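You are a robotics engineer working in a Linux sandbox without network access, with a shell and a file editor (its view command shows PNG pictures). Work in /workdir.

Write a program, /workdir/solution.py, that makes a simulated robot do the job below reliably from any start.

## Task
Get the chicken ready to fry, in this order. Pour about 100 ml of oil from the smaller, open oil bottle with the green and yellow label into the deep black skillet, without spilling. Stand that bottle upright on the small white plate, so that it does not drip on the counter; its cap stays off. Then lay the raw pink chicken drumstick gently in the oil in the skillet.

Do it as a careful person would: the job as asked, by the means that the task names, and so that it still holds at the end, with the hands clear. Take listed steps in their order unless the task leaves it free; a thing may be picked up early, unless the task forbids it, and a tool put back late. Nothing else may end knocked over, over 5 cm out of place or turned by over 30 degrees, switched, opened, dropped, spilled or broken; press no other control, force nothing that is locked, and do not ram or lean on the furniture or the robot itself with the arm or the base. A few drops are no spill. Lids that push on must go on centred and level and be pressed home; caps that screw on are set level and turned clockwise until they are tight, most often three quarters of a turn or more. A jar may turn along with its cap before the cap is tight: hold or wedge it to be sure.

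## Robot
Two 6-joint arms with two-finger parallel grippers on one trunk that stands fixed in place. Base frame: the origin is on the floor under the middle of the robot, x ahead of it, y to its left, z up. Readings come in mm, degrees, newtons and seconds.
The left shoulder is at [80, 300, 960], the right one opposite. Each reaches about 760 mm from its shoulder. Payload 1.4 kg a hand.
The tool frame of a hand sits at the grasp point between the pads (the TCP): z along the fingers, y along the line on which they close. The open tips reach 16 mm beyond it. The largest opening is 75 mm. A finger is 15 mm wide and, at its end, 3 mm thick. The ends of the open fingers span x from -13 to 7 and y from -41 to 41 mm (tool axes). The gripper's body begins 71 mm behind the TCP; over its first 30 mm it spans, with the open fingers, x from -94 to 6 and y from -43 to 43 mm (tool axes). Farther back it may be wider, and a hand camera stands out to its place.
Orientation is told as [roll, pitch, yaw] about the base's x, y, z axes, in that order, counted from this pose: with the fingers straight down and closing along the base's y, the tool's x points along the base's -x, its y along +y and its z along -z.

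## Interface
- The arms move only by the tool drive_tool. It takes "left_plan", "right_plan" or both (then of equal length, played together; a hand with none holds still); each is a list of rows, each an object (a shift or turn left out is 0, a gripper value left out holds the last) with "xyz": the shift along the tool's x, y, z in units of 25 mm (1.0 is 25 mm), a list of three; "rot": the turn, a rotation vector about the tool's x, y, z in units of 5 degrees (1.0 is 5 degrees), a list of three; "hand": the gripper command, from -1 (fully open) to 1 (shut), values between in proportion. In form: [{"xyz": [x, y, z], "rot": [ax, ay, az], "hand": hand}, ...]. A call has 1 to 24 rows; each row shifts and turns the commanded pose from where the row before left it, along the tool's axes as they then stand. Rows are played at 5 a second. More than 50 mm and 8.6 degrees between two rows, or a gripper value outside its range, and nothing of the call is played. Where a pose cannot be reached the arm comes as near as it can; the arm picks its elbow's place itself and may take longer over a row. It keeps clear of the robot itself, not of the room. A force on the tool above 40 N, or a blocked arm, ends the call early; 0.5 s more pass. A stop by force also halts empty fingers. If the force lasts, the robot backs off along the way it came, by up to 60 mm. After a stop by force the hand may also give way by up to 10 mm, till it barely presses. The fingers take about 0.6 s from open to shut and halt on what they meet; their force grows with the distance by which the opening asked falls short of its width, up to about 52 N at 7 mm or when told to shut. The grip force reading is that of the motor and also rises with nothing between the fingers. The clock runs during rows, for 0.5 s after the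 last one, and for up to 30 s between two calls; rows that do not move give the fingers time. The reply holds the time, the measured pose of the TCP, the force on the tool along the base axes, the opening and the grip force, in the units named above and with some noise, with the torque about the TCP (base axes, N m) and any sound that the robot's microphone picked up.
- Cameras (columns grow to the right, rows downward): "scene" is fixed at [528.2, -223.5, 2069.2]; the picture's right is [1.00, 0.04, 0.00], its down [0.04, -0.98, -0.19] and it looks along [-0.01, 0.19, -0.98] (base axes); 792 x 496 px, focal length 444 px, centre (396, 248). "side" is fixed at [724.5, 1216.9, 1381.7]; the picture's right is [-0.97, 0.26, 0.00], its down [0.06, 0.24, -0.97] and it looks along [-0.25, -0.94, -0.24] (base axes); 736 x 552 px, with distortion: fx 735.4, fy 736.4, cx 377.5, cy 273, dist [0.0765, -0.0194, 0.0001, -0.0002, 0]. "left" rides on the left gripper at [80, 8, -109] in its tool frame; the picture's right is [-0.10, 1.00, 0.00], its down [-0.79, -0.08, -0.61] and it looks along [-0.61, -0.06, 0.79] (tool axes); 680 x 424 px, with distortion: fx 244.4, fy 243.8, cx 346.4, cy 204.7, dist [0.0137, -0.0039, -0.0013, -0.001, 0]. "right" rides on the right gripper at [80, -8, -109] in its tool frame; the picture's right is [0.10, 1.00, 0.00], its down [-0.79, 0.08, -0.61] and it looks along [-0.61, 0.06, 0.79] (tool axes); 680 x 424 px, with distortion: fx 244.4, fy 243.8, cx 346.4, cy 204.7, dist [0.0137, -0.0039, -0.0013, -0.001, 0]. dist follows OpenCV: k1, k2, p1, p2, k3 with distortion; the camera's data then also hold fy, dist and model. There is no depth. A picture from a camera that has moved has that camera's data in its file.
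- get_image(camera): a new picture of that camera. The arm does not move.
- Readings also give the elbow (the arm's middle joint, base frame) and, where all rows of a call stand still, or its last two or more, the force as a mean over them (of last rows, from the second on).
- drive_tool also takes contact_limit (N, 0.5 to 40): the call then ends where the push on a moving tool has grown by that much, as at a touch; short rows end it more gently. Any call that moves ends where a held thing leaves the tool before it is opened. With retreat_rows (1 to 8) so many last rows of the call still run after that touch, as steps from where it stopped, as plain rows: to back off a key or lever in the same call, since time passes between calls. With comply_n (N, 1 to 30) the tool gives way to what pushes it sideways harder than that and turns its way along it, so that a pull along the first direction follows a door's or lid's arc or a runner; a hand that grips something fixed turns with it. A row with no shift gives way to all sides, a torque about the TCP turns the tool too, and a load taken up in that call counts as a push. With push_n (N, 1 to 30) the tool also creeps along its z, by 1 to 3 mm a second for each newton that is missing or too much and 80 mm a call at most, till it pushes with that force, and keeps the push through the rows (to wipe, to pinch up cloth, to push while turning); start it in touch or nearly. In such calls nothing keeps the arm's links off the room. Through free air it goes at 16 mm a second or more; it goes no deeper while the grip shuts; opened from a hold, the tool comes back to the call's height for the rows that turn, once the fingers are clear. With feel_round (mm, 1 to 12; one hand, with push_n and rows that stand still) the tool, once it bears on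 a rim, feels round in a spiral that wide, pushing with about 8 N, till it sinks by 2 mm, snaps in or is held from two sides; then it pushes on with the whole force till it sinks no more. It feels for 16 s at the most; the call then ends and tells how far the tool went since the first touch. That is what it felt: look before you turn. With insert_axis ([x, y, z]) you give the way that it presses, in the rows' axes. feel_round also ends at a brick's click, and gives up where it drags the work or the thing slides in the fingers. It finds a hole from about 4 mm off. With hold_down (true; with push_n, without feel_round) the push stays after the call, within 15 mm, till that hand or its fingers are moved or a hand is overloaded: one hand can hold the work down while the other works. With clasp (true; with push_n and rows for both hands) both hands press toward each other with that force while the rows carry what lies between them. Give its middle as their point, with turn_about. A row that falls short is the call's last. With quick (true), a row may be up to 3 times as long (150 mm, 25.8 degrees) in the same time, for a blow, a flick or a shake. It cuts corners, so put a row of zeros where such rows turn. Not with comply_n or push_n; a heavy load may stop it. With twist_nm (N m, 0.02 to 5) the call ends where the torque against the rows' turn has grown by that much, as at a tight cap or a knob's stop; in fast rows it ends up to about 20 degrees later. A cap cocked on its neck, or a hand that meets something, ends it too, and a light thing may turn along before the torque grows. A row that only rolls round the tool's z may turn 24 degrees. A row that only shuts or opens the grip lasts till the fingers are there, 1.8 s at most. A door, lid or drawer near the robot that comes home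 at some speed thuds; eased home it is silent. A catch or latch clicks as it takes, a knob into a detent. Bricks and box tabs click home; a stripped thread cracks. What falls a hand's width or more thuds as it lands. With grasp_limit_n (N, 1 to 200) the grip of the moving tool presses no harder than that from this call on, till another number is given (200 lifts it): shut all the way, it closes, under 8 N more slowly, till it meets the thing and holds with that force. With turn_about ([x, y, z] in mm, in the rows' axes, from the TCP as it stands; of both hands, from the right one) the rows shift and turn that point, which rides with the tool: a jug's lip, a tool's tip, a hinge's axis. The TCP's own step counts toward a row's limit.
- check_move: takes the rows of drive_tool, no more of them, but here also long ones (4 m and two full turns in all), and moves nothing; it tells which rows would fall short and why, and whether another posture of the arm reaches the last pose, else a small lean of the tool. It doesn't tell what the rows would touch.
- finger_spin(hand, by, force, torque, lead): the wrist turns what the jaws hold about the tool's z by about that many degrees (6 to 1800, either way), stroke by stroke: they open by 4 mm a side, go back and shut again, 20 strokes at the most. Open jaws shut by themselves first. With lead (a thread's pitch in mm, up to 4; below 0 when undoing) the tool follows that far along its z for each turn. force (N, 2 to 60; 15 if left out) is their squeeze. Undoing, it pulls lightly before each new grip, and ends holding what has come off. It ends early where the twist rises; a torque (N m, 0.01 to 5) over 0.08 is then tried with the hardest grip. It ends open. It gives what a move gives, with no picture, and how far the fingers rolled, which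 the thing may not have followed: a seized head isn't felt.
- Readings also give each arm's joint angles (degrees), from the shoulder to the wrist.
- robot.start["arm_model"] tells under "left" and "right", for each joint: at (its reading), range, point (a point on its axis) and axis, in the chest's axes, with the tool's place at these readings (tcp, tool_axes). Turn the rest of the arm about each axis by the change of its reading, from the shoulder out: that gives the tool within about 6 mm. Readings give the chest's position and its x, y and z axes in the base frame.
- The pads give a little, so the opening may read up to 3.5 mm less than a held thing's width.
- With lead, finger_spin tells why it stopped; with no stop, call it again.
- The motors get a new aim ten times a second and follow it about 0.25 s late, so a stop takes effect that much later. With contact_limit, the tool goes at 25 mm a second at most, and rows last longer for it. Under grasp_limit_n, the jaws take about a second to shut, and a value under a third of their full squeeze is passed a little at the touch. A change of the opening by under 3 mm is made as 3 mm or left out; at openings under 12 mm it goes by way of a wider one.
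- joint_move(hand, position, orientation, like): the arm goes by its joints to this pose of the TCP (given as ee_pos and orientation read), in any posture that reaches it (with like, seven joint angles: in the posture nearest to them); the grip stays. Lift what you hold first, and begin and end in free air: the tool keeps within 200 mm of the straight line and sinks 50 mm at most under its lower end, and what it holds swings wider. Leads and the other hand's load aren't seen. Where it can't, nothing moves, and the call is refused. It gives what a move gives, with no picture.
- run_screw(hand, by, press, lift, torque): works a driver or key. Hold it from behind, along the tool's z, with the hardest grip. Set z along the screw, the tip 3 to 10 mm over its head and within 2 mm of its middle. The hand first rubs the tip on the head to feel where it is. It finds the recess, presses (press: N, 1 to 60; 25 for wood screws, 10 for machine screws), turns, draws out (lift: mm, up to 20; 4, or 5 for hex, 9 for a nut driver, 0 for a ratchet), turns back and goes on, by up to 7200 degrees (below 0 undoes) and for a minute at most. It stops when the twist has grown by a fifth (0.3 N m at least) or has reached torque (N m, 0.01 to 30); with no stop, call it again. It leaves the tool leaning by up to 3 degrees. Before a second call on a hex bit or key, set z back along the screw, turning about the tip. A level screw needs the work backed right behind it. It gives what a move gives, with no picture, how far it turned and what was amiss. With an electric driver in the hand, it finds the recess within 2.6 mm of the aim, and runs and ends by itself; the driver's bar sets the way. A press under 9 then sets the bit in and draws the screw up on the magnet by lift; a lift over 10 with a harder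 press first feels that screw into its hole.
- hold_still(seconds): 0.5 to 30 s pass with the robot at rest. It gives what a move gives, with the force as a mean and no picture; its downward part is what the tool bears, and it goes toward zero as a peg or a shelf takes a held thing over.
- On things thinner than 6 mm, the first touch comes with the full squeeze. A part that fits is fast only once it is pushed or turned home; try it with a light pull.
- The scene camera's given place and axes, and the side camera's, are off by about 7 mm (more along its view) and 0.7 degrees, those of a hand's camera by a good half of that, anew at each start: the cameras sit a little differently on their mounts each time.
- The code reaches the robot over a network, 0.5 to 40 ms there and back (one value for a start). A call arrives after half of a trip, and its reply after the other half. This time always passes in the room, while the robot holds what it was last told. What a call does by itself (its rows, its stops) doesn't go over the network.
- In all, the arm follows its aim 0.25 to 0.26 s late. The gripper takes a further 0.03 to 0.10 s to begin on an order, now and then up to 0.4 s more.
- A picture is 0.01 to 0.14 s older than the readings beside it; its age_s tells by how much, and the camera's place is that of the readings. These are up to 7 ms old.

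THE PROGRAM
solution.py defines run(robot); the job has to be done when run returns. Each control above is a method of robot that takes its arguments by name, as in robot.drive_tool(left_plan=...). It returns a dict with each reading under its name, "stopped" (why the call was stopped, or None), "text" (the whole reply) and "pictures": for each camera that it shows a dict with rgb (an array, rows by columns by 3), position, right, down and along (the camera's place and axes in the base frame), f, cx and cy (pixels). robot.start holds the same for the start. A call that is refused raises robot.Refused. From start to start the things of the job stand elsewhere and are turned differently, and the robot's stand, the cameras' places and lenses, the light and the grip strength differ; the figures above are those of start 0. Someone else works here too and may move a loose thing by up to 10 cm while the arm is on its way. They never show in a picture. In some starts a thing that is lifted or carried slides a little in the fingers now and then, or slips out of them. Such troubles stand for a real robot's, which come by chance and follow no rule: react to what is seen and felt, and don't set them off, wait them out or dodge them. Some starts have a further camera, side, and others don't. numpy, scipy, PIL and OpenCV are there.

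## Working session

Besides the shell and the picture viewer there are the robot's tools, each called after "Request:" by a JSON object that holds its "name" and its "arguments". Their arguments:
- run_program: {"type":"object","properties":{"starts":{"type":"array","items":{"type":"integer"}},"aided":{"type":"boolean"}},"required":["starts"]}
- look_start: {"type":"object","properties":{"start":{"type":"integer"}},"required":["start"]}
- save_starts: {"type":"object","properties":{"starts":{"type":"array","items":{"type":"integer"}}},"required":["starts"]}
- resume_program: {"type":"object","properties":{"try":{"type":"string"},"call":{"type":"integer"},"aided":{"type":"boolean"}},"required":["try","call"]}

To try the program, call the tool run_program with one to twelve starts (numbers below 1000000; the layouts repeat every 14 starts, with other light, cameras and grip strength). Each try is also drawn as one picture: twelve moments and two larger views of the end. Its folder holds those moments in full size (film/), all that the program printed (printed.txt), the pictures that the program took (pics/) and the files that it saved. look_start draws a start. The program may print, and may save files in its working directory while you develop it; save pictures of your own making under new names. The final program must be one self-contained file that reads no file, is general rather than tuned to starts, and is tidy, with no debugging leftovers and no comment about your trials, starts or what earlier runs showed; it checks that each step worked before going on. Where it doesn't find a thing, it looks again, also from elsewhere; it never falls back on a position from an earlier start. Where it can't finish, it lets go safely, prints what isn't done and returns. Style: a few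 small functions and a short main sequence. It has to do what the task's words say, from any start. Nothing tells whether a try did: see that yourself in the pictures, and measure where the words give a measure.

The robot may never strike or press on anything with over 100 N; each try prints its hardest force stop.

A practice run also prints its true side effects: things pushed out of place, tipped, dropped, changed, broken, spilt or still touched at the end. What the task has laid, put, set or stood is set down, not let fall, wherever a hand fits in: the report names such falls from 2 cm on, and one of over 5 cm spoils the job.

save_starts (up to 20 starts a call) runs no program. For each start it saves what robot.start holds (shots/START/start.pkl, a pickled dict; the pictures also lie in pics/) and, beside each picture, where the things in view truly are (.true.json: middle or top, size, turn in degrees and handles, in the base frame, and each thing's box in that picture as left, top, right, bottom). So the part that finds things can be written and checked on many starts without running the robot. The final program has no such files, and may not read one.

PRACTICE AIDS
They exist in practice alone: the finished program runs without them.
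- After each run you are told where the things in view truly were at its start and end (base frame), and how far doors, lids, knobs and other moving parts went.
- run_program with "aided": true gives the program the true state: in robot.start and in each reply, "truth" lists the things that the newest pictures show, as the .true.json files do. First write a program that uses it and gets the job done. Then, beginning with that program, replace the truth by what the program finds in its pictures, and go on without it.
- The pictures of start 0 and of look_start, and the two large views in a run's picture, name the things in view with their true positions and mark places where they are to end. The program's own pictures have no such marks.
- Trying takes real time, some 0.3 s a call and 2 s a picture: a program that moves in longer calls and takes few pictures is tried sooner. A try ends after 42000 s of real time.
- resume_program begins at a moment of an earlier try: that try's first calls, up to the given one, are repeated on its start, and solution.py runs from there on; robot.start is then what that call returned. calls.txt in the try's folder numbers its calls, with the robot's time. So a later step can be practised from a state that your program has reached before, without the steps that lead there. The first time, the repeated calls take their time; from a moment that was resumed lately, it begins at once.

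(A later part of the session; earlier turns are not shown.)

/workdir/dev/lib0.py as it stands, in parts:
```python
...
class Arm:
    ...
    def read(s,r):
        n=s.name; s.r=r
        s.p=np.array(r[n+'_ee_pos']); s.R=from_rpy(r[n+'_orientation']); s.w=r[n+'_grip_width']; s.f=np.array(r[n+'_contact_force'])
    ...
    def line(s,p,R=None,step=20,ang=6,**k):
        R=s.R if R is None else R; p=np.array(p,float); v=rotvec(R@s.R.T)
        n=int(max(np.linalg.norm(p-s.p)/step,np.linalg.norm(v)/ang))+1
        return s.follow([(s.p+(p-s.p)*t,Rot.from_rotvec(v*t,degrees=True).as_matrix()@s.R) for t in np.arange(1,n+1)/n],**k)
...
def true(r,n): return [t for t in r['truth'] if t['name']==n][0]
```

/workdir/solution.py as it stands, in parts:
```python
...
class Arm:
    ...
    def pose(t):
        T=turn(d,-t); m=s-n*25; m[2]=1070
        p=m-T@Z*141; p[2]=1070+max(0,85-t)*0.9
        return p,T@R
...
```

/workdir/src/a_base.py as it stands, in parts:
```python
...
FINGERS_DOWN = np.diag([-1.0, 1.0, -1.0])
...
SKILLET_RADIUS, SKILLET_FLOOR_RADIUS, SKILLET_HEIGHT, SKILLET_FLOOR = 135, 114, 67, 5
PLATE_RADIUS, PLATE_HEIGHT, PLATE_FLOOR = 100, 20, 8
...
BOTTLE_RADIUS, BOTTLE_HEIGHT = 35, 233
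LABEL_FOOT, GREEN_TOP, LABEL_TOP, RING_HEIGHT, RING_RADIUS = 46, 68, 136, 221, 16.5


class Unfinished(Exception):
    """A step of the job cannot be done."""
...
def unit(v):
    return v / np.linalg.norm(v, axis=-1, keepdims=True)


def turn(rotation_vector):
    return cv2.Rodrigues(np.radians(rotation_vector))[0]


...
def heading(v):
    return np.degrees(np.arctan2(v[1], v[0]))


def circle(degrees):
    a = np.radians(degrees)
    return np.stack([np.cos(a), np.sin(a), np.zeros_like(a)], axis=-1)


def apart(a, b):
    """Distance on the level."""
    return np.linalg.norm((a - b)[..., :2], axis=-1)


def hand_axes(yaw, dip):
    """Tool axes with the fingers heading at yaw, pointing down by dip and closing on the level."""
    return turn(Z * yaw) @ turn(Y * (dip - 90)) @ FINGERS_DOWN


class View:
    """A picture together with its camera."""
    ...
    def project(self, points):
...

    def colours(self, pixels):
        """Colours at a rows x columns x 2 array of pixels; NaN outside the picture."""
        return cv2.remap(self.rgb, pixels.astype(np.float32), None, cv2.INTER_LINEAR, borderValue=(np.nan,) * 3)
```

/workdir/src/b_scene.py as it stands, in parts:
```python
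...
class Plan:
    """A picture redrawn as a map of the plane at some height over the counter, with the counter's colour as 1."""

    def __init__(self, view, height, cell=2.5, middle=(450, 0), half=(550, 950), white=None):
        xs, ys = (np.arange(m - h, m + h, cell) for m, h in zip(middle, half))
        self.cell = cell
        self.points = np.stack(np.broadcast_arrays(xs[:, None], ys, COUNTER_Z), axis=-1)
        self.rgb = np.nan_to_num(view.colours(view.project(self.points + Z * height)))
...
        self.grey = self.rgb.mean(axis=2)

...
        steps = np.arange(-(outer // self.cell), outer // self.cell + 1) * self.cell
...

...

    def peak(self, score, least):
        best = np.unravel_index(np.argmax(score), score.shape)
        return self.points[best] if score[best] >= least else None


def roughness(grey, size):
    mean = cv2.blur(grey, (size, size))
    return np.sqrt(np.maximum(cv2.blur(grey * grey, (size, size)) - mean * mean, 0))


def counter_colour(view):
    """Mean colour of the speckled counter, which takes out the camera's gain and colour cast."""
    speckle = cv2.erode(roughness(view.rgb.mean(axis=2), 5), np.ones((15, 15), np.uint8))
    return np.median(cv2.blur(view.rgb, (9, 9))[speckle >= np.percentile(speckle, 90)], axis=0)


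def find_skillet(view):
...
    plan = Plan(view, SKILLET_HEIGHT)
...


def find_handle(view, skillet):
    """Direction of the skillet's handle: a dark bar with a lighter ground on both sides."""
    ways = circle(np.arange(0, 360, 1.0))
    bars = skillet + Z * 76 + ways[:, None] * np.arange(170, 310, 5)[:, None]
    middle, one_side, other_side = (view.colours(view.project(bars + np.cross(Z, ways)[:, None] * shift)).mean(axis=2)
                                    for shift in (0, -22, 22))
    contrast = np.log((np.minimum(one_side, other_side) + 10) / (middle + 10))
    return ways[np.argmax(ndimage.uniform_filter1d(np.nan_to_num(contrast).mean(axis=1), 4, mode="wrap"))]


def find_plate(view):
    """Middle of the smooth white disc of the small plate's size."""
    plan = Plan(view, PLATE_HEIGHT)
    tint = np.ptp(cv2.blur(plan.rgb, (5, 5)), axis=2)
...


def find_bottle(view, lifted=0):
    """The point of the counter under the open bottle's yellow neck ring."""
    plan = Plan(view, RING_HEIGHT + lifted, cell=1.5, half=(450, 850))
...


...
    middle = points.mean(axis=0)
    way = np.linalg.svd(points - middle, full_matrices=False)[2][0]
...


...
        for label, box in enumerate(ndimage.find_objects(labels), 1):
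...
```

View /workdir/dev/a.png

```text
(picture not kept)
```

```bash
cd /workdir; python3 - <<'E'
s=open('src/b_scene.py').read()
a=s.index('    def ring_mean'); b=s.index('    def peak')
s=s[:a]+'''    def ring_mean(self, values, inner, outer, component=None):
        """Mean of the values over a ring round each cell, weighted by a component of the outward direction if asked."""
        steps = np.arange(-(outer // self.cell), outer // self.cell + 1) * self.cell
        offsets = np.meshgrid(steps, steps, indexing="ij")
        radius = np.hypot(*offsets)
        ring = (radius >= inner) & (radius <= outer)
        kernel = ring / ring.sum() * (1 if component is None else offsets[component] / np.maximum(radius, 1))
        return cv2.filter2D(values.astype(np.float32), -1, kernel, borderType=cv2.BORDER_CONSTANT)

    def outline(self, values, radius, slope):
        """How much of the circle round each cell is an edge where the values rise outward, from -1 to 1."""
        rise = np.gradient(cv2.GaussianBlur(values, (0, 0), 0.8), self.cell)
        size = np.hypot(*rise) + slope
        return sum(self.ring_mean(rise[i] / size, radius - self.cell, radius + self.cell, i) for i in (0, 1))

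'''+s[b:]
a=s.index('def find_skillet'); b=s.index('def find_handle')
s=s[:a]+'''def find_skillet(view):
    """Middle of the black disc of the skillet's size."""
    plan = Plan(view, SKILLET_HEIGHT)
    wall = plan.ring_mean(plan.grey < 0.4, SKILLET_RADIUS - 15, SKILLET_RADIUS - 3)
    return plan.peak(wall * plan.outline(np.minimum(plan.grey, 0.6), SKILLET_RADIUS, 0.01), 0.3)


'''+s[b:]
a=s.index('def find_plate')
s=s[:a]+'''def find_plate(view):
    """Middle of the smooth white disc of the small plate's size."""
    plan = Plan(view, PLATE_HEIGHT)
    tint = np.ptp(cv2.blur(plan.rgb, (5, 5)), axis=2)
    china = (plan.grey > 0.9) & (roughness(plan.grey, 5) < 0.04) & (tint < 0.15 * plan.grey)
    inside = plan.ring_mean(china, 45, PLATE_RADIUS - 10)
    return plan.peak(np.sqrt(np.abs(inside)) * plan.outline(-plan.grey, PLATE_RADIUS - 1, 0.005), 0.28)


def find_bottle(view, lifted=0):
    """The point of the counter under the open bottle's yellow neck ring."""
    plan = Plan(view, RING_HEIGHT + lifted, cell=1.5, half=(450, 850))
    light = plan.rgb[..., :2].min(axis=2)
    yellow = np.clip(light - plan.rgb[..., 2], 0, 1)
    ridge = sum(sign * plan.outline(yellow + light / 2, RING_RADIUS - 2.5 * sign, 0.02) for sign in (1, -1)) / 2
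    return plan.peak(ridge * plan.ring_mean(yellow > 0.2, RING_RADIUS - 1.5, RING_RADIUS + 1.5), 0.33)


def drumstick_fit(points, cell):
    """How badly a patch fits the drumstick's outline, the middle of its meat and the direction to its bone end."""
    middle = points.mean(axis=0)
    way = np.linalg.svd(points - middle, full_matrices=False)[2][0]
    way = way if (((points - middle) @ way) ** 3).sum() > 0 else -way
    along = (points - middle) @ way
    widths = np.histogram(along, len(DRUMSTICK_WIDTHS))[0] * cell ** 2 * len(DRUMSTICK_WIDTHS) / np.ptp(along)
    scale = widths.sum() / sum(DRUMSTICK_WIDTHS)
    misfit = (np.abs(np.log((widths / scale + 1) / DRUMSTICK_WIDTHS)).mean() * 2
              + abs(np.log(np.ptp(along) / DRUMSTICK_LENGTH)) + abs(np.log(scale)) / 2)
    return misfit, middle - 10 * way, way


def find_drumstick(view, white=None, **window):
    """The patch, light on a dark ground or else pink, that is most like a drumstick."""
    plan = Plan(view, DRUMSTICK_MIDDLE, white=white, **window)
    red, green, blue = np.moveaxis(cv2.GaussianBlur(plan.rgb, (0, 0), 1.5 / plan.cell), 2, 0)
    light = [(red > level) & (red > 0.95 * blue) for level in (0.4, 0.7)]
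    pink = [(red > 0.35) & (red > ratio * green) & (red > ratio * blue) for ratio in (1.06, 1.12)]
    fits = [(0.6, None, None)]
    for mask in light + pink:
        labels, _ = ndimage.label(ndimage.binary_opening(mask, iterations=round(3 / plan.cell)))
        for label, box in enumerate(ndimage.find_objects(labels), 1):
            if 80 < max(labels[box].shape) * plan.cell < 170:
                patch = ndimage.binary_fill_holes(labels[box] == label)
                if green[box][patch].mean() < 1.45 * blue[box][patch].mean():
                    fits.append(drumstick_fit(plan.points[box][patch], plan.cell))
    _, meat, way = min(fits, key=lambda fit: fit[0])
    return None if meat is None else (meat, way)


'''
s=s.replace("half=(550, 950)):","half=(550, 950), white=None):").replace("""        self.rgb = np.nan_to_num(view.colours(view.project(self.points + Z * height))) / counter_colour(view)
""","""        self.rgb = np.nan_to_num(view.colours(view.project(self.points + Z * height)))
        self.rgb /= counter_colour(view) if white is None else white
""")
open('src/b_scene.py','w').write(s)
s=open('src/a_base.py').read()
s=s.replace("DRUMSTICK_LENGTH, DRUMSTICK_WIDTH, DRUMSTICK_MIDDLE = 128, 53, 23","DRUMSTICK_LENGTH, DRUMSTICK_MIDDLE, DRUMSTICK_WIDTHS = 128, 23, (32, 49, 52, 46, 35, 23, 21, 26)")
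open('src/a_base.py','w').write(s)
E
cat > dev/test_scene.py <<'E'
import pickle,json,glob,sys,time,numpy as np
exec(open('src/a_base.py').read()+open('src/b_scene.py').read())
np.set_printoptions(precision=2,suppress=True,linewidth=200)
SC=[];DF=[]
def peak(self,score,least):
    b=np.unravel_index(np.argmax(score),score.shape); far=apart(self.points,self.points[b])>120
    SC.extend([score[b],score[far].max()]); return self.points[b]
Plan.peak=peak
df=drumstick_fit
def drumstick_fit(p,c):
    r=df(p,c); DF.append(r); return r
rows=[];S=sorted(int(x.split('/')[1]) for x in glob.glob('shots/*'))
for s in S:
    d=pickle.load(open(f'shots/{s}/start.pkl','rb')); T={}
    for f in glob.glob(f'shots/{s}/pics/*.true.json'):
        for t in json.load(open(f))['things']: T[t['name']]=t
    v=View(d['pictures']['scene']); SC.clear();DF.clear(); t0=time.time()
    k=T['deep skillet']; kc=k['centre']-circle(k['yaw'])*95.5
    sk=find_skillet(v); h=find_handle(v,sk); pl=find_plate(v); b=find_bottle(v); dr=find_drumstick(v)
    e=(sk-kc); D=T['chicken drumstick']; dc=D['centre']-circle(D['yaw'])*20+e
    rows.append([apart(sk,kc),(heading(h)-k['yaw']+180)%360-180,apart(pl-e,T['side plate']['centre']),apart(b-e,T['oil bottle']['centre']),*SC,apart(dr[0],dc) if dr else 999,heading(dr[1])-D['yaw'] if dr else 999,min([9]+[f[0] for f in DF if apart(f[1],dc)<40]),min([9]+[f[0] for f in DF if apart(f[1],dc)>60])])
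rows=np.array(rows);S=np.array(S)
for i,n in enumerate('sk handle plate bottle skS sk2 plS pl2 boS bo2 drum dyaw dfit dfit2'.split()):
    o=np.argsort(rows[:,i]); print(n,'med %.2f'%np.median(rows[:,i]),'low',rows[o[:4],i],S[o[:4]],'high',rows[o[-4:],i],S[o[-4:]])
print(time.time()-t0)
E
python3 dev/test_scene.py
```

```text
sk med 11.96 low [1.12 1.58 2.24 2.24] [55 46 10 48] high [22.5  23.51 23.81 24.02] [53 69 67  2]
handle med 1.00 low [-1. -1. -0. -0.] [11 25 16 30] high [2. 2. 2. 3.] [33 41 55  4]
plate med 3.95 low [0.5  1.08 1.11 1.12] [46 12 39 27] high [7.62 7.79 7.83 8.56] [34 67 69 25]
bottle med 2.57 low [0.   0.   0.71 1.  ] [21 55 47  7] high [5.28 5.56 6.36 7.79] [ 2 67  9 16]
skS med 0.68 low [0.38 0.41 0.41 0.45] [11 39 16 67] high [0.83 0.83 0.85 0.86] [96 15  9  1]
sk2 med 0.19 low [0.12 0.15 0.15 0.15] [67 11 24 39] high [0.25 0.25 0.26 0.28] [96 20 26 82]
plS med 0.80 low [0.39 0.48 0.57 0.61] [96 26 68 14] high [0.91 0.92 0.92 0.93] [44 31 33  8]
pl2 med 0.21 low [0.15 0.16 0.16 0.17] [96 26 68 12] high [0.47 0.47 0.64 0.69] [22 24  9 17]
boS med 0.78 low [0.45 0.47 0.49 0.51] [ 6 11 22 67] high [0.85 0.85 0.87 0.87] [ 7  5 55 46]
bo2 med 0.18 low [0.05 0.05 0.07 0.07] [19 30 40 41] high [0.22 0.23 0.23 0.23] [25 39 13 53]
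drum med 4.35 low [0.69 0.8  0.83 0.94] [53 31 13 82] high [  9.78  10.24  16.24 999.  ] [66 11 25 27]
dyaw med 1.75 low [-0.43 -0.21 -0.01  0.14] [25 20 33 18] high [  3.75   3.94   4.37 999.  ] [11  9 22 27]
dfit med 0.16 low [0.09 0.1  0.11 0.11] [95 68 40 26] high [0.25 0.25 0.26 1.1 ] [66 18 25 27]
dfit2 med 0.62 low [0.38 0.4  0.41 0.42] [ 2 82 81 14] high [0.97 1.   1.06 1.13] [19 37  8 68]
0.6045138835906982
```

```bash
cd /workdir; python3 - <<'E'
s=open('src/b_scene.py').read()
s=s.replace("""    return plan.peak(wall * plan.outline(np.minimum(plan.grey, 0.6), SKILLET_RADIUS, 0.01), 0.3)""","""    shade = cv2.GaussianBlur(np.minimum(plan.grey, 0.6), (0, 0), 2)
    return plan.peak(wall * plan.outline(shade, SKILLET_RADIUS, 0.005), 0.4)""")
s=s.replace("""    tint = np.ptp(cv2.blur(plan.rgb, (5, 5)), axis=2)
    china = (plan.grey > 0.9) & (roughness(plan.grey, 5) < 0.04) & (tint < 0.15 * plan.grey)""","""    cream = cv2.blur(plan.grey - plan.rgb[..., 2], (5, 5))
    china = (plan.grey > 0.9) & (roughness(plan.grey, 5) < 0.04) & (cream < 0.05 * plan.grey)""")
s=s.replace("(red > 0.95 * blue)","(red > 0.85 * blue)").replace("fits = [(0.6, None, None)]","fits = [(0.5 if window else 0.35, None, None)]")
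open('src/b_scene.py','w').write(s)
E
python3 dev/test_scene.py
```

```text
sk med 11.85 low [1.12 1.12 1.58 2.24] [19 55 10 48] high [21.8  22.5  23.81 24.93] [11 53 67  2]
handle med 1.00 low [-1. -1. -1. -0.] [30 44 11 16] high [2. 2. 3. 3.] [33 55 27  4]
plate med 4.12 low [0.5  1.12 1.12 1.58] [21 10 38 31] high [ 7.79  7.83  9.22 10.59] [67 66 69 25]
bottle med 2.92 low [0.   0.5  0.71 0.71] [55 29 47 46] high [6.5  6.96 7.79 8.08] [66 33 16 18]
skS med 0.78 low [0.44 0.46 0.57 0.58] [11 39 27 13] high [0.87 0.87 0.87 0.88] [26 96  9  1]
sk2 med 0.28 low [0.18 0.23 0.23 0.24] [67 17 30 11] high [0.35 0.36 0.36 0.38] [14 28 21 20]
plS med 0.80 low [0.39 0.48 0.57 0.61] [96 26 68 14] high [0.91 0.92 0.92 0.93] [44 31 33  8]
pl2 med 0.21 low [0.15 0.16 0.16 0.17] [96 26 68 12] high [0.25 0.27 0.28 0.31] [60  1 13 46]
boS med 0.78 low [0.45 0.47 0.49 0.51] [ 6 11 22 67] high [0.85 0.85 0.87 0.87] [ 7  5 55 46]
bo2 med 0.18 low [0.05 0.05 0.07 0.07] [19 30 40 41] high [0.22 0.23 0.23 0.23] [25 39 13 53]
drum med 5.42 low [0.62 1.65 1.71 1.86] [53 24 13 37] high [12.02 12.1  12.18 14.8 ] [27 21 29 25]
dyaw med 1.66 low [-0.43 -0.21 -0.01  0.14] [25 20 33 18] high [3.58 3.75 3.94 4.37] [67 11  9 22]
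dfit med 0.16 low [0.09 0.1  0.11 0.11] [95 68 40 26] high [0.25 0.25 0.26 0.27] [66 18 25 27]
dfit2 med 0.65 low [0.38 0.4  0.41 0.42] [ 2 82 81 14] high [1.   1.03 1.05 1.07] [37  8 27 67]
0.5231695175170898
```

```bash
cd /workdir; sed -i 's/SKILLET_RADIUS, 0.005), 0.4)/SKILLET_RADIUS, 0.005), 0.42)/; s/PLATE_RADIUS - 1, 0.005), 0.28)/PLATE_RADIUS - 1, 0.005), 0.36)/' src/b_scene.py
cat > dev/t1.py <<'E'
import pickle,glob
exec(open('src/a_base.py').read())
np.set_printoptions(precision=1,suppress=True,linewidth=200)
def rpy(o): return Rotation.from_euler('xyz',o,degrees=True).as_matrix()@FINGERS_DOWN
rows=[]
for f in glob.glob('shots/*/start.pkl'):
    d=pickle.load(open(f,'rb'))
    for h in ['left','right']:
        v=View(d['pictures'][h]); R=rpy(d[h+'_orientation'])
        rows.append([*v.focal,*v.centre,*v.rgb.shape[:2],*(R.T@(v.place-d[h+'_ee_pos'])*[1,1 if h=='left' else -1,1]),*np.abs(R.T@v.axes[:,2]*100),v.dist[0]*100])
rows=np.array(rows);print(rows.min(0),rows.max(0),sep='\n')
out=[]
for r in ['003_start8','003_start1']:
    e=pickle.load(open(f'runs/{r}/log.pkl','rb'))[1]; v=View(e['pic'])
    for y in (-37.5,37.5):
        x,z=np.meshgrid(np.arange(-70,20,.25),np.arange(30,-70,-.25))
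        P=e['p']+np.stack([x,x*0+y,z],-1)@e['R'].T
        im=(255*(v.colours(v.project(P))/255)**.6).astype(np.uint8)[...,::-1].copy(); im[::40,::40]=(0,0,255);im[1::40,::40]=(0,0,255); cv2.circle(im,(280,120),3,(0,255,0)); out.append(im)
cv2.imwrite('dev/a.png',np.hstack(out))
E
python3 dev/t1.py
```

```text
[ 244.4  243.8  345.9  204.2  424.   680.    79.4    7.3 -110.1   60.7    5.8   78.9    1.4]
[ 244.4  243.8  345.9  204.2  424.   680.    81.     8.8 -108.5   61.1    6.2   79.2    1.4]
```

View /workdir/dev/a.png

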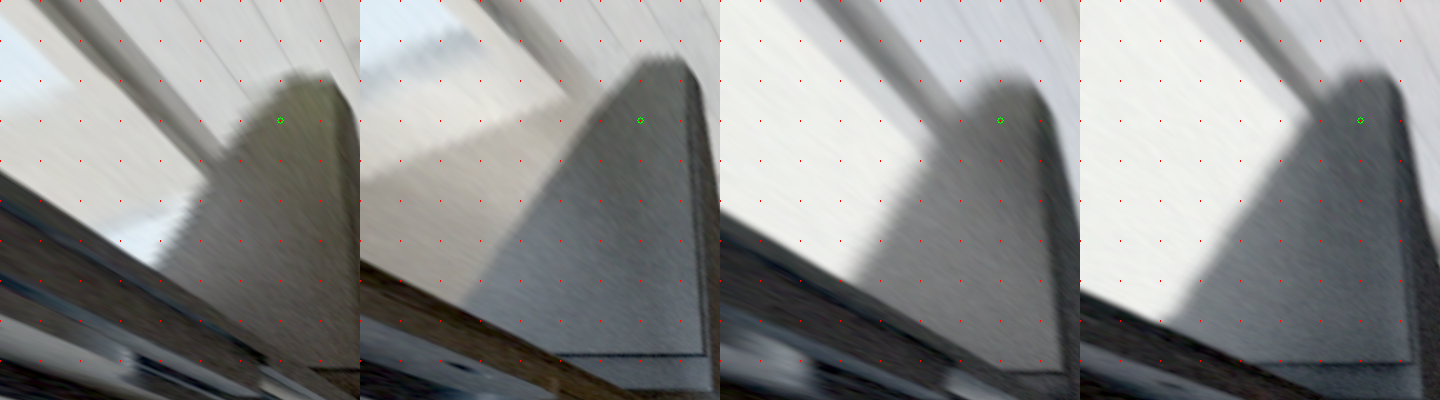

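```bash
cd /workdir; cat > src/c_close.py <<'E'
# ---------------------------------------------------------------- measuring with a hand camera

def fit_edges(view, edges, spread, reaches):
    """Fit the parameters of a model whose edges(parameters) are pairs of points on and just beyond an edge.

    The parameters start at zero and are expected within their spread. Also gives the share of edges that were met.
    """
    fitted = np.zeros(len(spread))
    for reach in reaches:
        on, beyond = map(view.project, edges(fitted))
        across, steps = unit(beyond - on), np.arange(-reach - 2, reach + 2.1, 0.25)
        strips = np.sqrt(view.colours(on[:, None] + across[:, None] * steps[:, None]))
        rise = ndimage.gaussian_filter1d(strips, 3, axis=1, order=1, mode="nearest")
        strength = np.nan_to_num(np.linalg.norm(rise - 0.6 * rise.mean(axis=2, keepdims=True), axis=2))
        best = np.argmax(strength * np.exp(-(steps / (1.3 * reach)) ** 4), axis=1)
        clear = strength[np.arange(len(best)), best] > 0.02
        seen = on + across * steps[best, None]

        def misses(parameters):
            return np.r_[((view.project(edges(parameters)[0]) - seen) * across).sum(axis=1)[clear], parameters / spread / 2]

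        fit = optimize.least_squares(misses, fitted, loss="cauchy", f_scale=reach / 4)
        fitted = fit.x
    return fitted, (np.abs(fit.fun[:clear.sum()]) < 1).sum() / len(clear)


def camera_shift(view, pose):
    """How far the hand camera sits from its given place, in tool axes, judged by the open fingers; None if unclear."""
    outline = np.array([[x, y, z] for y in (-37.5, 37.5) for x, z in FINGER_OUTLINE])
    outward = np.where(outline[:, :1] > 0, X + Z, -Y * np.sign(outline[:, 1:2]))

    def edges(shift):
        return [pose[0] + (points - shift) @ pose[1].T for points in (outline, outline + outward)]

    shift, met = fit_edges(view, edges, np.full(3, 3.0), (12, 5, 2))
    return shift if met > 0.6 else None


def guess_bottle(view, expected, axis):
    """Rough place of the bottle's foot from the green band of its label, or None."""
    red, green, blue = np.moveaxis(cv2.GaussianBlur(view.rgb, (0, 0), 1), 2, 0)
    labels, _ = ndimage.label(ndimage.binary_closing(green > 1.25 * np.maximum(red, blue) + 6, iterations=3))
    level = unit(np.cross(axis, expected - view.place))
    ahead, guesses = np.cross(level, axis), []
    for label in 1 + np.flatnonzero(np.bincount(labels.ravel())[1:] > 300):
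        rays = view.rays(np.argwhere(labels == label)[:, ::-1])
        bearing = np.arctan2(rays @ level, rays @ ahead)
        low, high = np.percentile(bearing, (0.5, 99.5))
        middle, distance = (low + high) / 2, BOTTLE_RADIUS / np.sin((high - low) / 2 + 1e-6)
        rise = np.tan(np.arcsin(np.percentile(rays @ axis, (5, 95)))).mean() * (distance - 0.85 * BOTTLE_RADIUS)
        guesses.append(view.place + distance * (np.cos(middle) * ahead + np.sin(middle) * level)
                       + axis * (rise - (LABEL_FOOT + GREEN_TOP) / 2))
    guesses = [foot for foot in guesses if np.linalg.norm(foot - expected) < 150]
    return min(guesses, key=lambda foot: np.linalg.norm(foot - expected), default=None)


def measure_bottle(view, expected, axis, sides_up_to=LABEL_TOP):
    """Foot and axis of the bottle from the edges of its green and yellow label, or None."""
    guess = guess_bottle(view, expected, axis)
    if guess is None:
        return None

    def placed(change):
        leaning = turn(change[3:]) @ axis
        return guess + change[:3] + GREEN_TOP * (axis - leaning), leaning

    def edges(change):
        foot, up = placed(change)
        side = np.cross(up, view.place - foot)
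        frame = np.array([np.cross(unit(side), up), unit(side), up])
        grazing = np.degrees(np.arccos(min(1, BOTTLE_RADIUS / np.linalg.norm(side))))
        flank = np.array(list(itertools.product((-grazing, grazing), np.arange(LABEL_FOOT + 2, sides_up_to - 2, 2))))
        arcs = np.array(list(itertools.product(np.arange(-54, 55, 4), (LABEL_FOOT, GREEN_TOP, LABEL_TOP))))
        angle, height = np.vstack([flank, arcs]).T
        on = BOTTLE_RADIUS * circle(angle) + np.outer(height, Z)
        outward = np.vstack([circle(flank[:, 0]), np.tile(Z, (len(arcs), 1))])
        return foot + on @ frame, foot + (on + outward) @ frame

    change, met = fit_edges(view, edges, np.array([20, 20, 20, 5, 5, 5.0]), (12, 6, 3, 2))
    return placed(change) if met > 0.5 else None


def bore(height):
    """Inner radius of the bottle."""
    return np.interp(height, *BOTTLE_BORE)


def oil_volume(level_at):
    """Millilitres in the tilted bottle under a surface that lies level_at(height) above its axis."""
    heights = np.arange(1.5, BOTTLE_HEIGHT)
    radius = bore(heights)
    share = np.clip(level_at(heights) / radius, -1, 1)
    return (radius ** 2 * (np.pi - np.arccos(share) + share * np.sqrt(1 - share ** 2))).sum() / 1000


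def measure_oil(view, foot, axis):
    """Millilitres in the tilted bottle and the height of their surface over its lip, or None.

    The oil line shows on the near wall on both sides of the label; the camera has to be lower than that line.
    """
    up = unit(Z - axis[2] * axis)
    near = np.cross(axis, up) * np.sign(np.cross(axis, up) @ (view.place - foot))
    levels = np.arange(-30, 32, 0.2)
    slope = -axis[2] / up[2]
    for _ in range(3):
        marks = []
        for heights in (np.arange(LABEL_FOOT - 20, LABEL_FOOT - 2.0), np.arange(LABEL_TOP + 4, LABEL_TOP + 24.0)):
            level = levels + slope * (heights - heights.mean())[:, None]
            depth = np.sqrt(np.maximum(bore(heights)[:, None] ** 2 - level ** 2, 0))
            wall = foot + heights[:, None, None] * axis + level[..., None] * up + depth[..., None] * near
            red, green, blue = np.moveaxis(view.colours(view.project(wall)), 2, 0)
            amber = np.clip((red + green - 2 * blue) / (red + green + 15), 0, 0.6)
            edge = np.nan_to_num(-ndimage.gaussian_filter1d(amber, 4, axis=1, order=1, mode="nearest")).mean(axis=0)
            if edge.max() < 0.006:
                return None
            marks.append((heights.mean(), levels[np.argmax(edge)]))
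        surface = np.poly1d(np.polyfit(*zip(*marks), 1))
        slope = surface[1]
    if abs(np.degrees(np.arctan(slope) + np.arcsin(axis[2]))) > 8:
        return None
    return oil_volume(surface), surface(BOTTLE_HEIGHT) + bore(BOTTLE_HEIGHT)


E
python3 - <<'E'
s=open('/workdir/src/a_base.py').read()
s=s.replace("""221, 16.5
""","""221, 16.5
BOTTLE_BORE = (0, 8, 152, 168, 186, 212, 233), (28, 34, 34, 31.5, 25, 14, 13)
FINGER_OUTLINE = [(-5 - 2 * i, 7.5 - 2.85 * i) for i in range(14)] + [(x, 13.5) for x in (5, 6, 7, 8)]
""")
s=s.replace('''    def colours(self''','''    def rays(self, pixels):
        flat = cv2.undistortPoints(((pixels - self.centre) / self.focal)[:, None], np.eye(3), self.dist)[:, 0]
        return unit(np.c_[flat, np.ones(len(flat))] @ self.axes.T)

    def colours(self''')
open('/workdir/src/a_base.py','w').write(s)
E
cat > dev/t2.py <<'E'
import pickle,glob,time
exec(''.join(open(f'src/{f}.py').read() for f in ['a_base','b_scene','c_close']))
np.set_printoptions(precision=1,suppress=True,linewidth=200)
fe=fit_edges;M=[]
def fit_edges(*a):
    r=fe(*a);M.append(round(r[1],2));return r
ov=oil_volume
def oil_volume(s):
    M.append(np.array([s(35),s(150),90+np.degrees(np.arctan(s[1]))])); return ov(s)
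for r,b in [('003_start8',[565,-79,915]),('003_start1',[525,-205,915]),('004_start1',[525,-205,915]),('005_start1',None)]:
    for e in pickle.load(open(f'runs/{r}/log.pkl','rb')):
        if e['cam']!='right' or e['tag'][:1]=='b': continue
        v=View(e['pic']);M.clear();p,R=e['p'],e['R']
        if r[:3]=='003': sh=camera_shift(v,(p,R)); print(sh,end=' ')
        v.place+=R@sh
        if not e['tag']:
            o=measure_bottle(v,np.array(b,float),Z); print(r,*M,o and (o[0]-b),o[1]*57.3,R.T@(o[0]+o[1]*95-p))
        else:
            ax=R@hand_axes(0,20).T@Z; o=measure_bottle(v,p-ax*100,ax,85)
            oil=measure_oil(v,*o) if e['tag']!='end' else None
            print(e['tag'],*M,R.T@(o[0]+o[1]*95-p),'tilt %.1f'%np.degrees(np.arccos(o[1][2])),oil and np.array(oil))
E
python3 dev/t2.py
```

```text
[ 0.7  0.8 -0.1] 003_start8 0.92 0.77 [8.9 3.  2.7] [ 1.6  1.4 57.3] [  4.1   5.  152.5]
[ 0.1  0.6 -0.1] 003_start8 0.97 0.76 [4.1 4.1 9.3] [-4.8 -2.7 57. ] [-24.5  -1.7  93.6]
[ 0.2  1.1 -1.3] 003_start8 0.92 0.71 [2.2 2.7 5.7] [ 0.2  1.1 57.3] [-33.8   2.3  58.3]
[3.7 0.1 1.5] 003_start1 0.94 0.79 [  9.    2.5 -24.7] [ 2.5  1.7 57.2] [ 25.3   4.5 164.4]
[2.6 0.2 0.4] 003_start1 0.94 0.79 [ 10.6   1.7 -19. ] [ 1.8  2.2 57.2] [ -7.6   2.8 118.2]
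[ 3.8 -0.2  2. ] 003_start1 0.94 0.75 [  1.5  -3.2 -18.7] [ 4.8  3.1 57. ] [-15.7  -0.6  71.9]
004_start1 0.81 [  3.5  -4.  -16.8] [ 4.   2.6 57.1] [ 0.7 -3.9 38.9]
004_start1 0.67 [ 11.1  -6.9 -15.8] [ 5.5  4.7 56.8] [12.8 -3.  18.1]
004_start1 0.8 [ 18.1  -1.6 -14.9] [ 2.9  2.5 57.2] [11.7 -1.1 19.9]
004_start1 0.79 [3.9 1.3 5.9] [ 5.8  1.1 57. ] [11.6 -0.6 21.7]
t60 0.77 [10.7 -0.2 21. ] tilt 59.5 None
t70 0.86 [ 21.6 -20.8  69.8] [10.9  0.1 20.6] tilt 70.7 [330.7 -38.4]
t74 0.87 [ 17.9 -15.9  73.6] [11.  -0.2 20.4] tilt 74.8 [334.9 -27.3]
t77 0.83 [ 15.3 -12.9  76.2] [11.3 -0.2 20.6] tilt 77.5 [337.1 -20.3]
t79 0.91 [ 13.3 -10.7  78.2] [10.9 -0.1 20.6] tilt 79.6 [339. -15.]
t81 0.89 [11.9 -9.1 79.7] [11.3 -0.3 20.6] tilt 81.2 [341.1 -11.2]
t83 0.92 [ 9.1 -7.3 81.9] [11.2 -0.  20.7] tilt 83.8 [337.2  -6.1]
t85 0.91 [ 7.1 -5.1 83.9] [10.9 -0.2 20.7] tilt 85.9 [341.6  -0.9]
t87 0.85 [ 5.2 -3.6 85.6] [11.4 -0.1 20.6] tilt 87.5 [341.6   3. ]
end 0.77 [12.3  0.4 22. ] tilt 5.1 None
a88 0.92 [ 4.2 -3.  86.4] [11.4  0.3 21.6] tilt 88.7 [341.1   4.8]
c88 0.9 [ 4.  -2.4 86.8] [11.2  0.2 21.6] tilt 88.9 [345.   6.]
a90 0.88 [ 3.  -2.6 87.2] [11.5  0.  21.9] tilt 89.7 [338.    6.3]
c90 0.88 [ 1.  -3.4 87.8] [11.4 -0.  21.8] tilt 89.9 [320.5   6.4]
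a91 0.92 [-1.  -2.6 89.2] [11.3  0.1 21.8] tilt 91.6 [316.5   9.2]
c91 0.91 [-4.  -5.6 89.2] [11.6  0.1 21.8] tilt 91.6 [275.3   6.2]
a93 0.91 [-5.4 -4.4 90.5] [11.7  0.5 21.7] tilt 92.8 [277.8   9.3]
c93 0.97 [-8.4 -7.2 90.6] [11.5  0.3 21.6] tilt 93.1 [238.8   6.7]
a94 0.87 [-9.6 -6.2 91.7] [11.2  0.6 22.2] tilt 94.2 [240.8   9.3]
c94 0.92 [-11.4  -8.4  91.5] [11.1  0.4 21.8] tilt 94.4 [213.5   6.8]
a96 0.88 [-12.4  -7.4  92.5] [11.4  0.4 21.7] tilt 96.0 [216.7   9.2]
c96 0.94 [-13.  -10.8  91.1] [11.5  0.2 21.8] tilt 96.3 [186.4   3.8]
end 0.82 [15.3 -0.  23.3] tilt 4.2 None
```

```bash
cd /workdir; cat > dev/t3.py <<'E'
import pickle,glob,time
src=''.join(open(f'src/{f}.py').read() for f in ['a_base','b_scene','c_close'])
src=src.replace("turn(change[3:])","turn(change[3:6])").replace("(LABEL_FOOT, GREEN_TOP, LABEL_TOP))))","(LABEL_FOOT+change[6], GREEN_TOP, LABEL_TOP+change[7]))))").replace("5, 5, 5.0]), (12, 6, 3, 2))","5, 5, 5.0,9,9]), (12, 6, 3, 2)); print(change[6:],round(met,2),end=' ')")
exec(src)
np.set_printoptions(precision=1,suppress=True,linewidth=200)
out=[]
for r,b in [('003_start8',[565,-79,915]),('003_start1',[525,-205,915])]:
    for e in pickle.load(open(f'runs/{r}/log.pkl','rb')):
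        if e['cam']!='right': continue
        v=View(e['pic']); foot,ax=measure_bottle(v,np.array(b,float),Z); print(foot-b,ax*57.3)
        s=unit(np.cross(ax,v.place-foot)); u,h=np.meshgrid(np.arange(-45,45,1/3),np.arange(250,-20,-1/3))
        im=np.nan_to_num(v.colours(v.project(foot+u[...,None]*s+h[...,None]*ax)))
        im[:330]=np.clip((im[:330]-cv2.GaussianBlur(im[:330],(0,0),12))*4+140,0,255)
        im=im.astype(np.uint8)[...,::-1].copy(); im[::30,15::30]=(0,0,255); im[1::30,15::30]=(0,0,255)
        for k in range(0,250,50): cv2.putText(im,str(k),(0,(250-k)*3+4),0,.4,(0,0,255))
        out.append(im)
cv2.imwrite('dev/a.png',np.hstack(out))
E
python3 dev/t3.py
```

```text
[ 1.1 -5.1] 0.95 [ 0.4 -4.3  8.1] [-1.5 -0.2 57.3]
[1.1 1.9] 0.88 [-1.5 -0.5  6.5] [-1.4 -0.5 57.3]
[-1.1  0.9] 0.77 [11.2  7.2  7.3] [-1.3  0.4 57.3]
[ 1. -4.] 0.89 [ -2.1  -2.6 -16.3] [ 1.1  1.6 57.3]
[ 1.1 -4.6] 0.89 [ -0.6  -3.1 -15.1] [ 1.3  1.9 57.3]
[ 1.  -4.2] 0.95 [ -0.7  -3.5 -13.4] [ 1.9  1.8 57.2]
```

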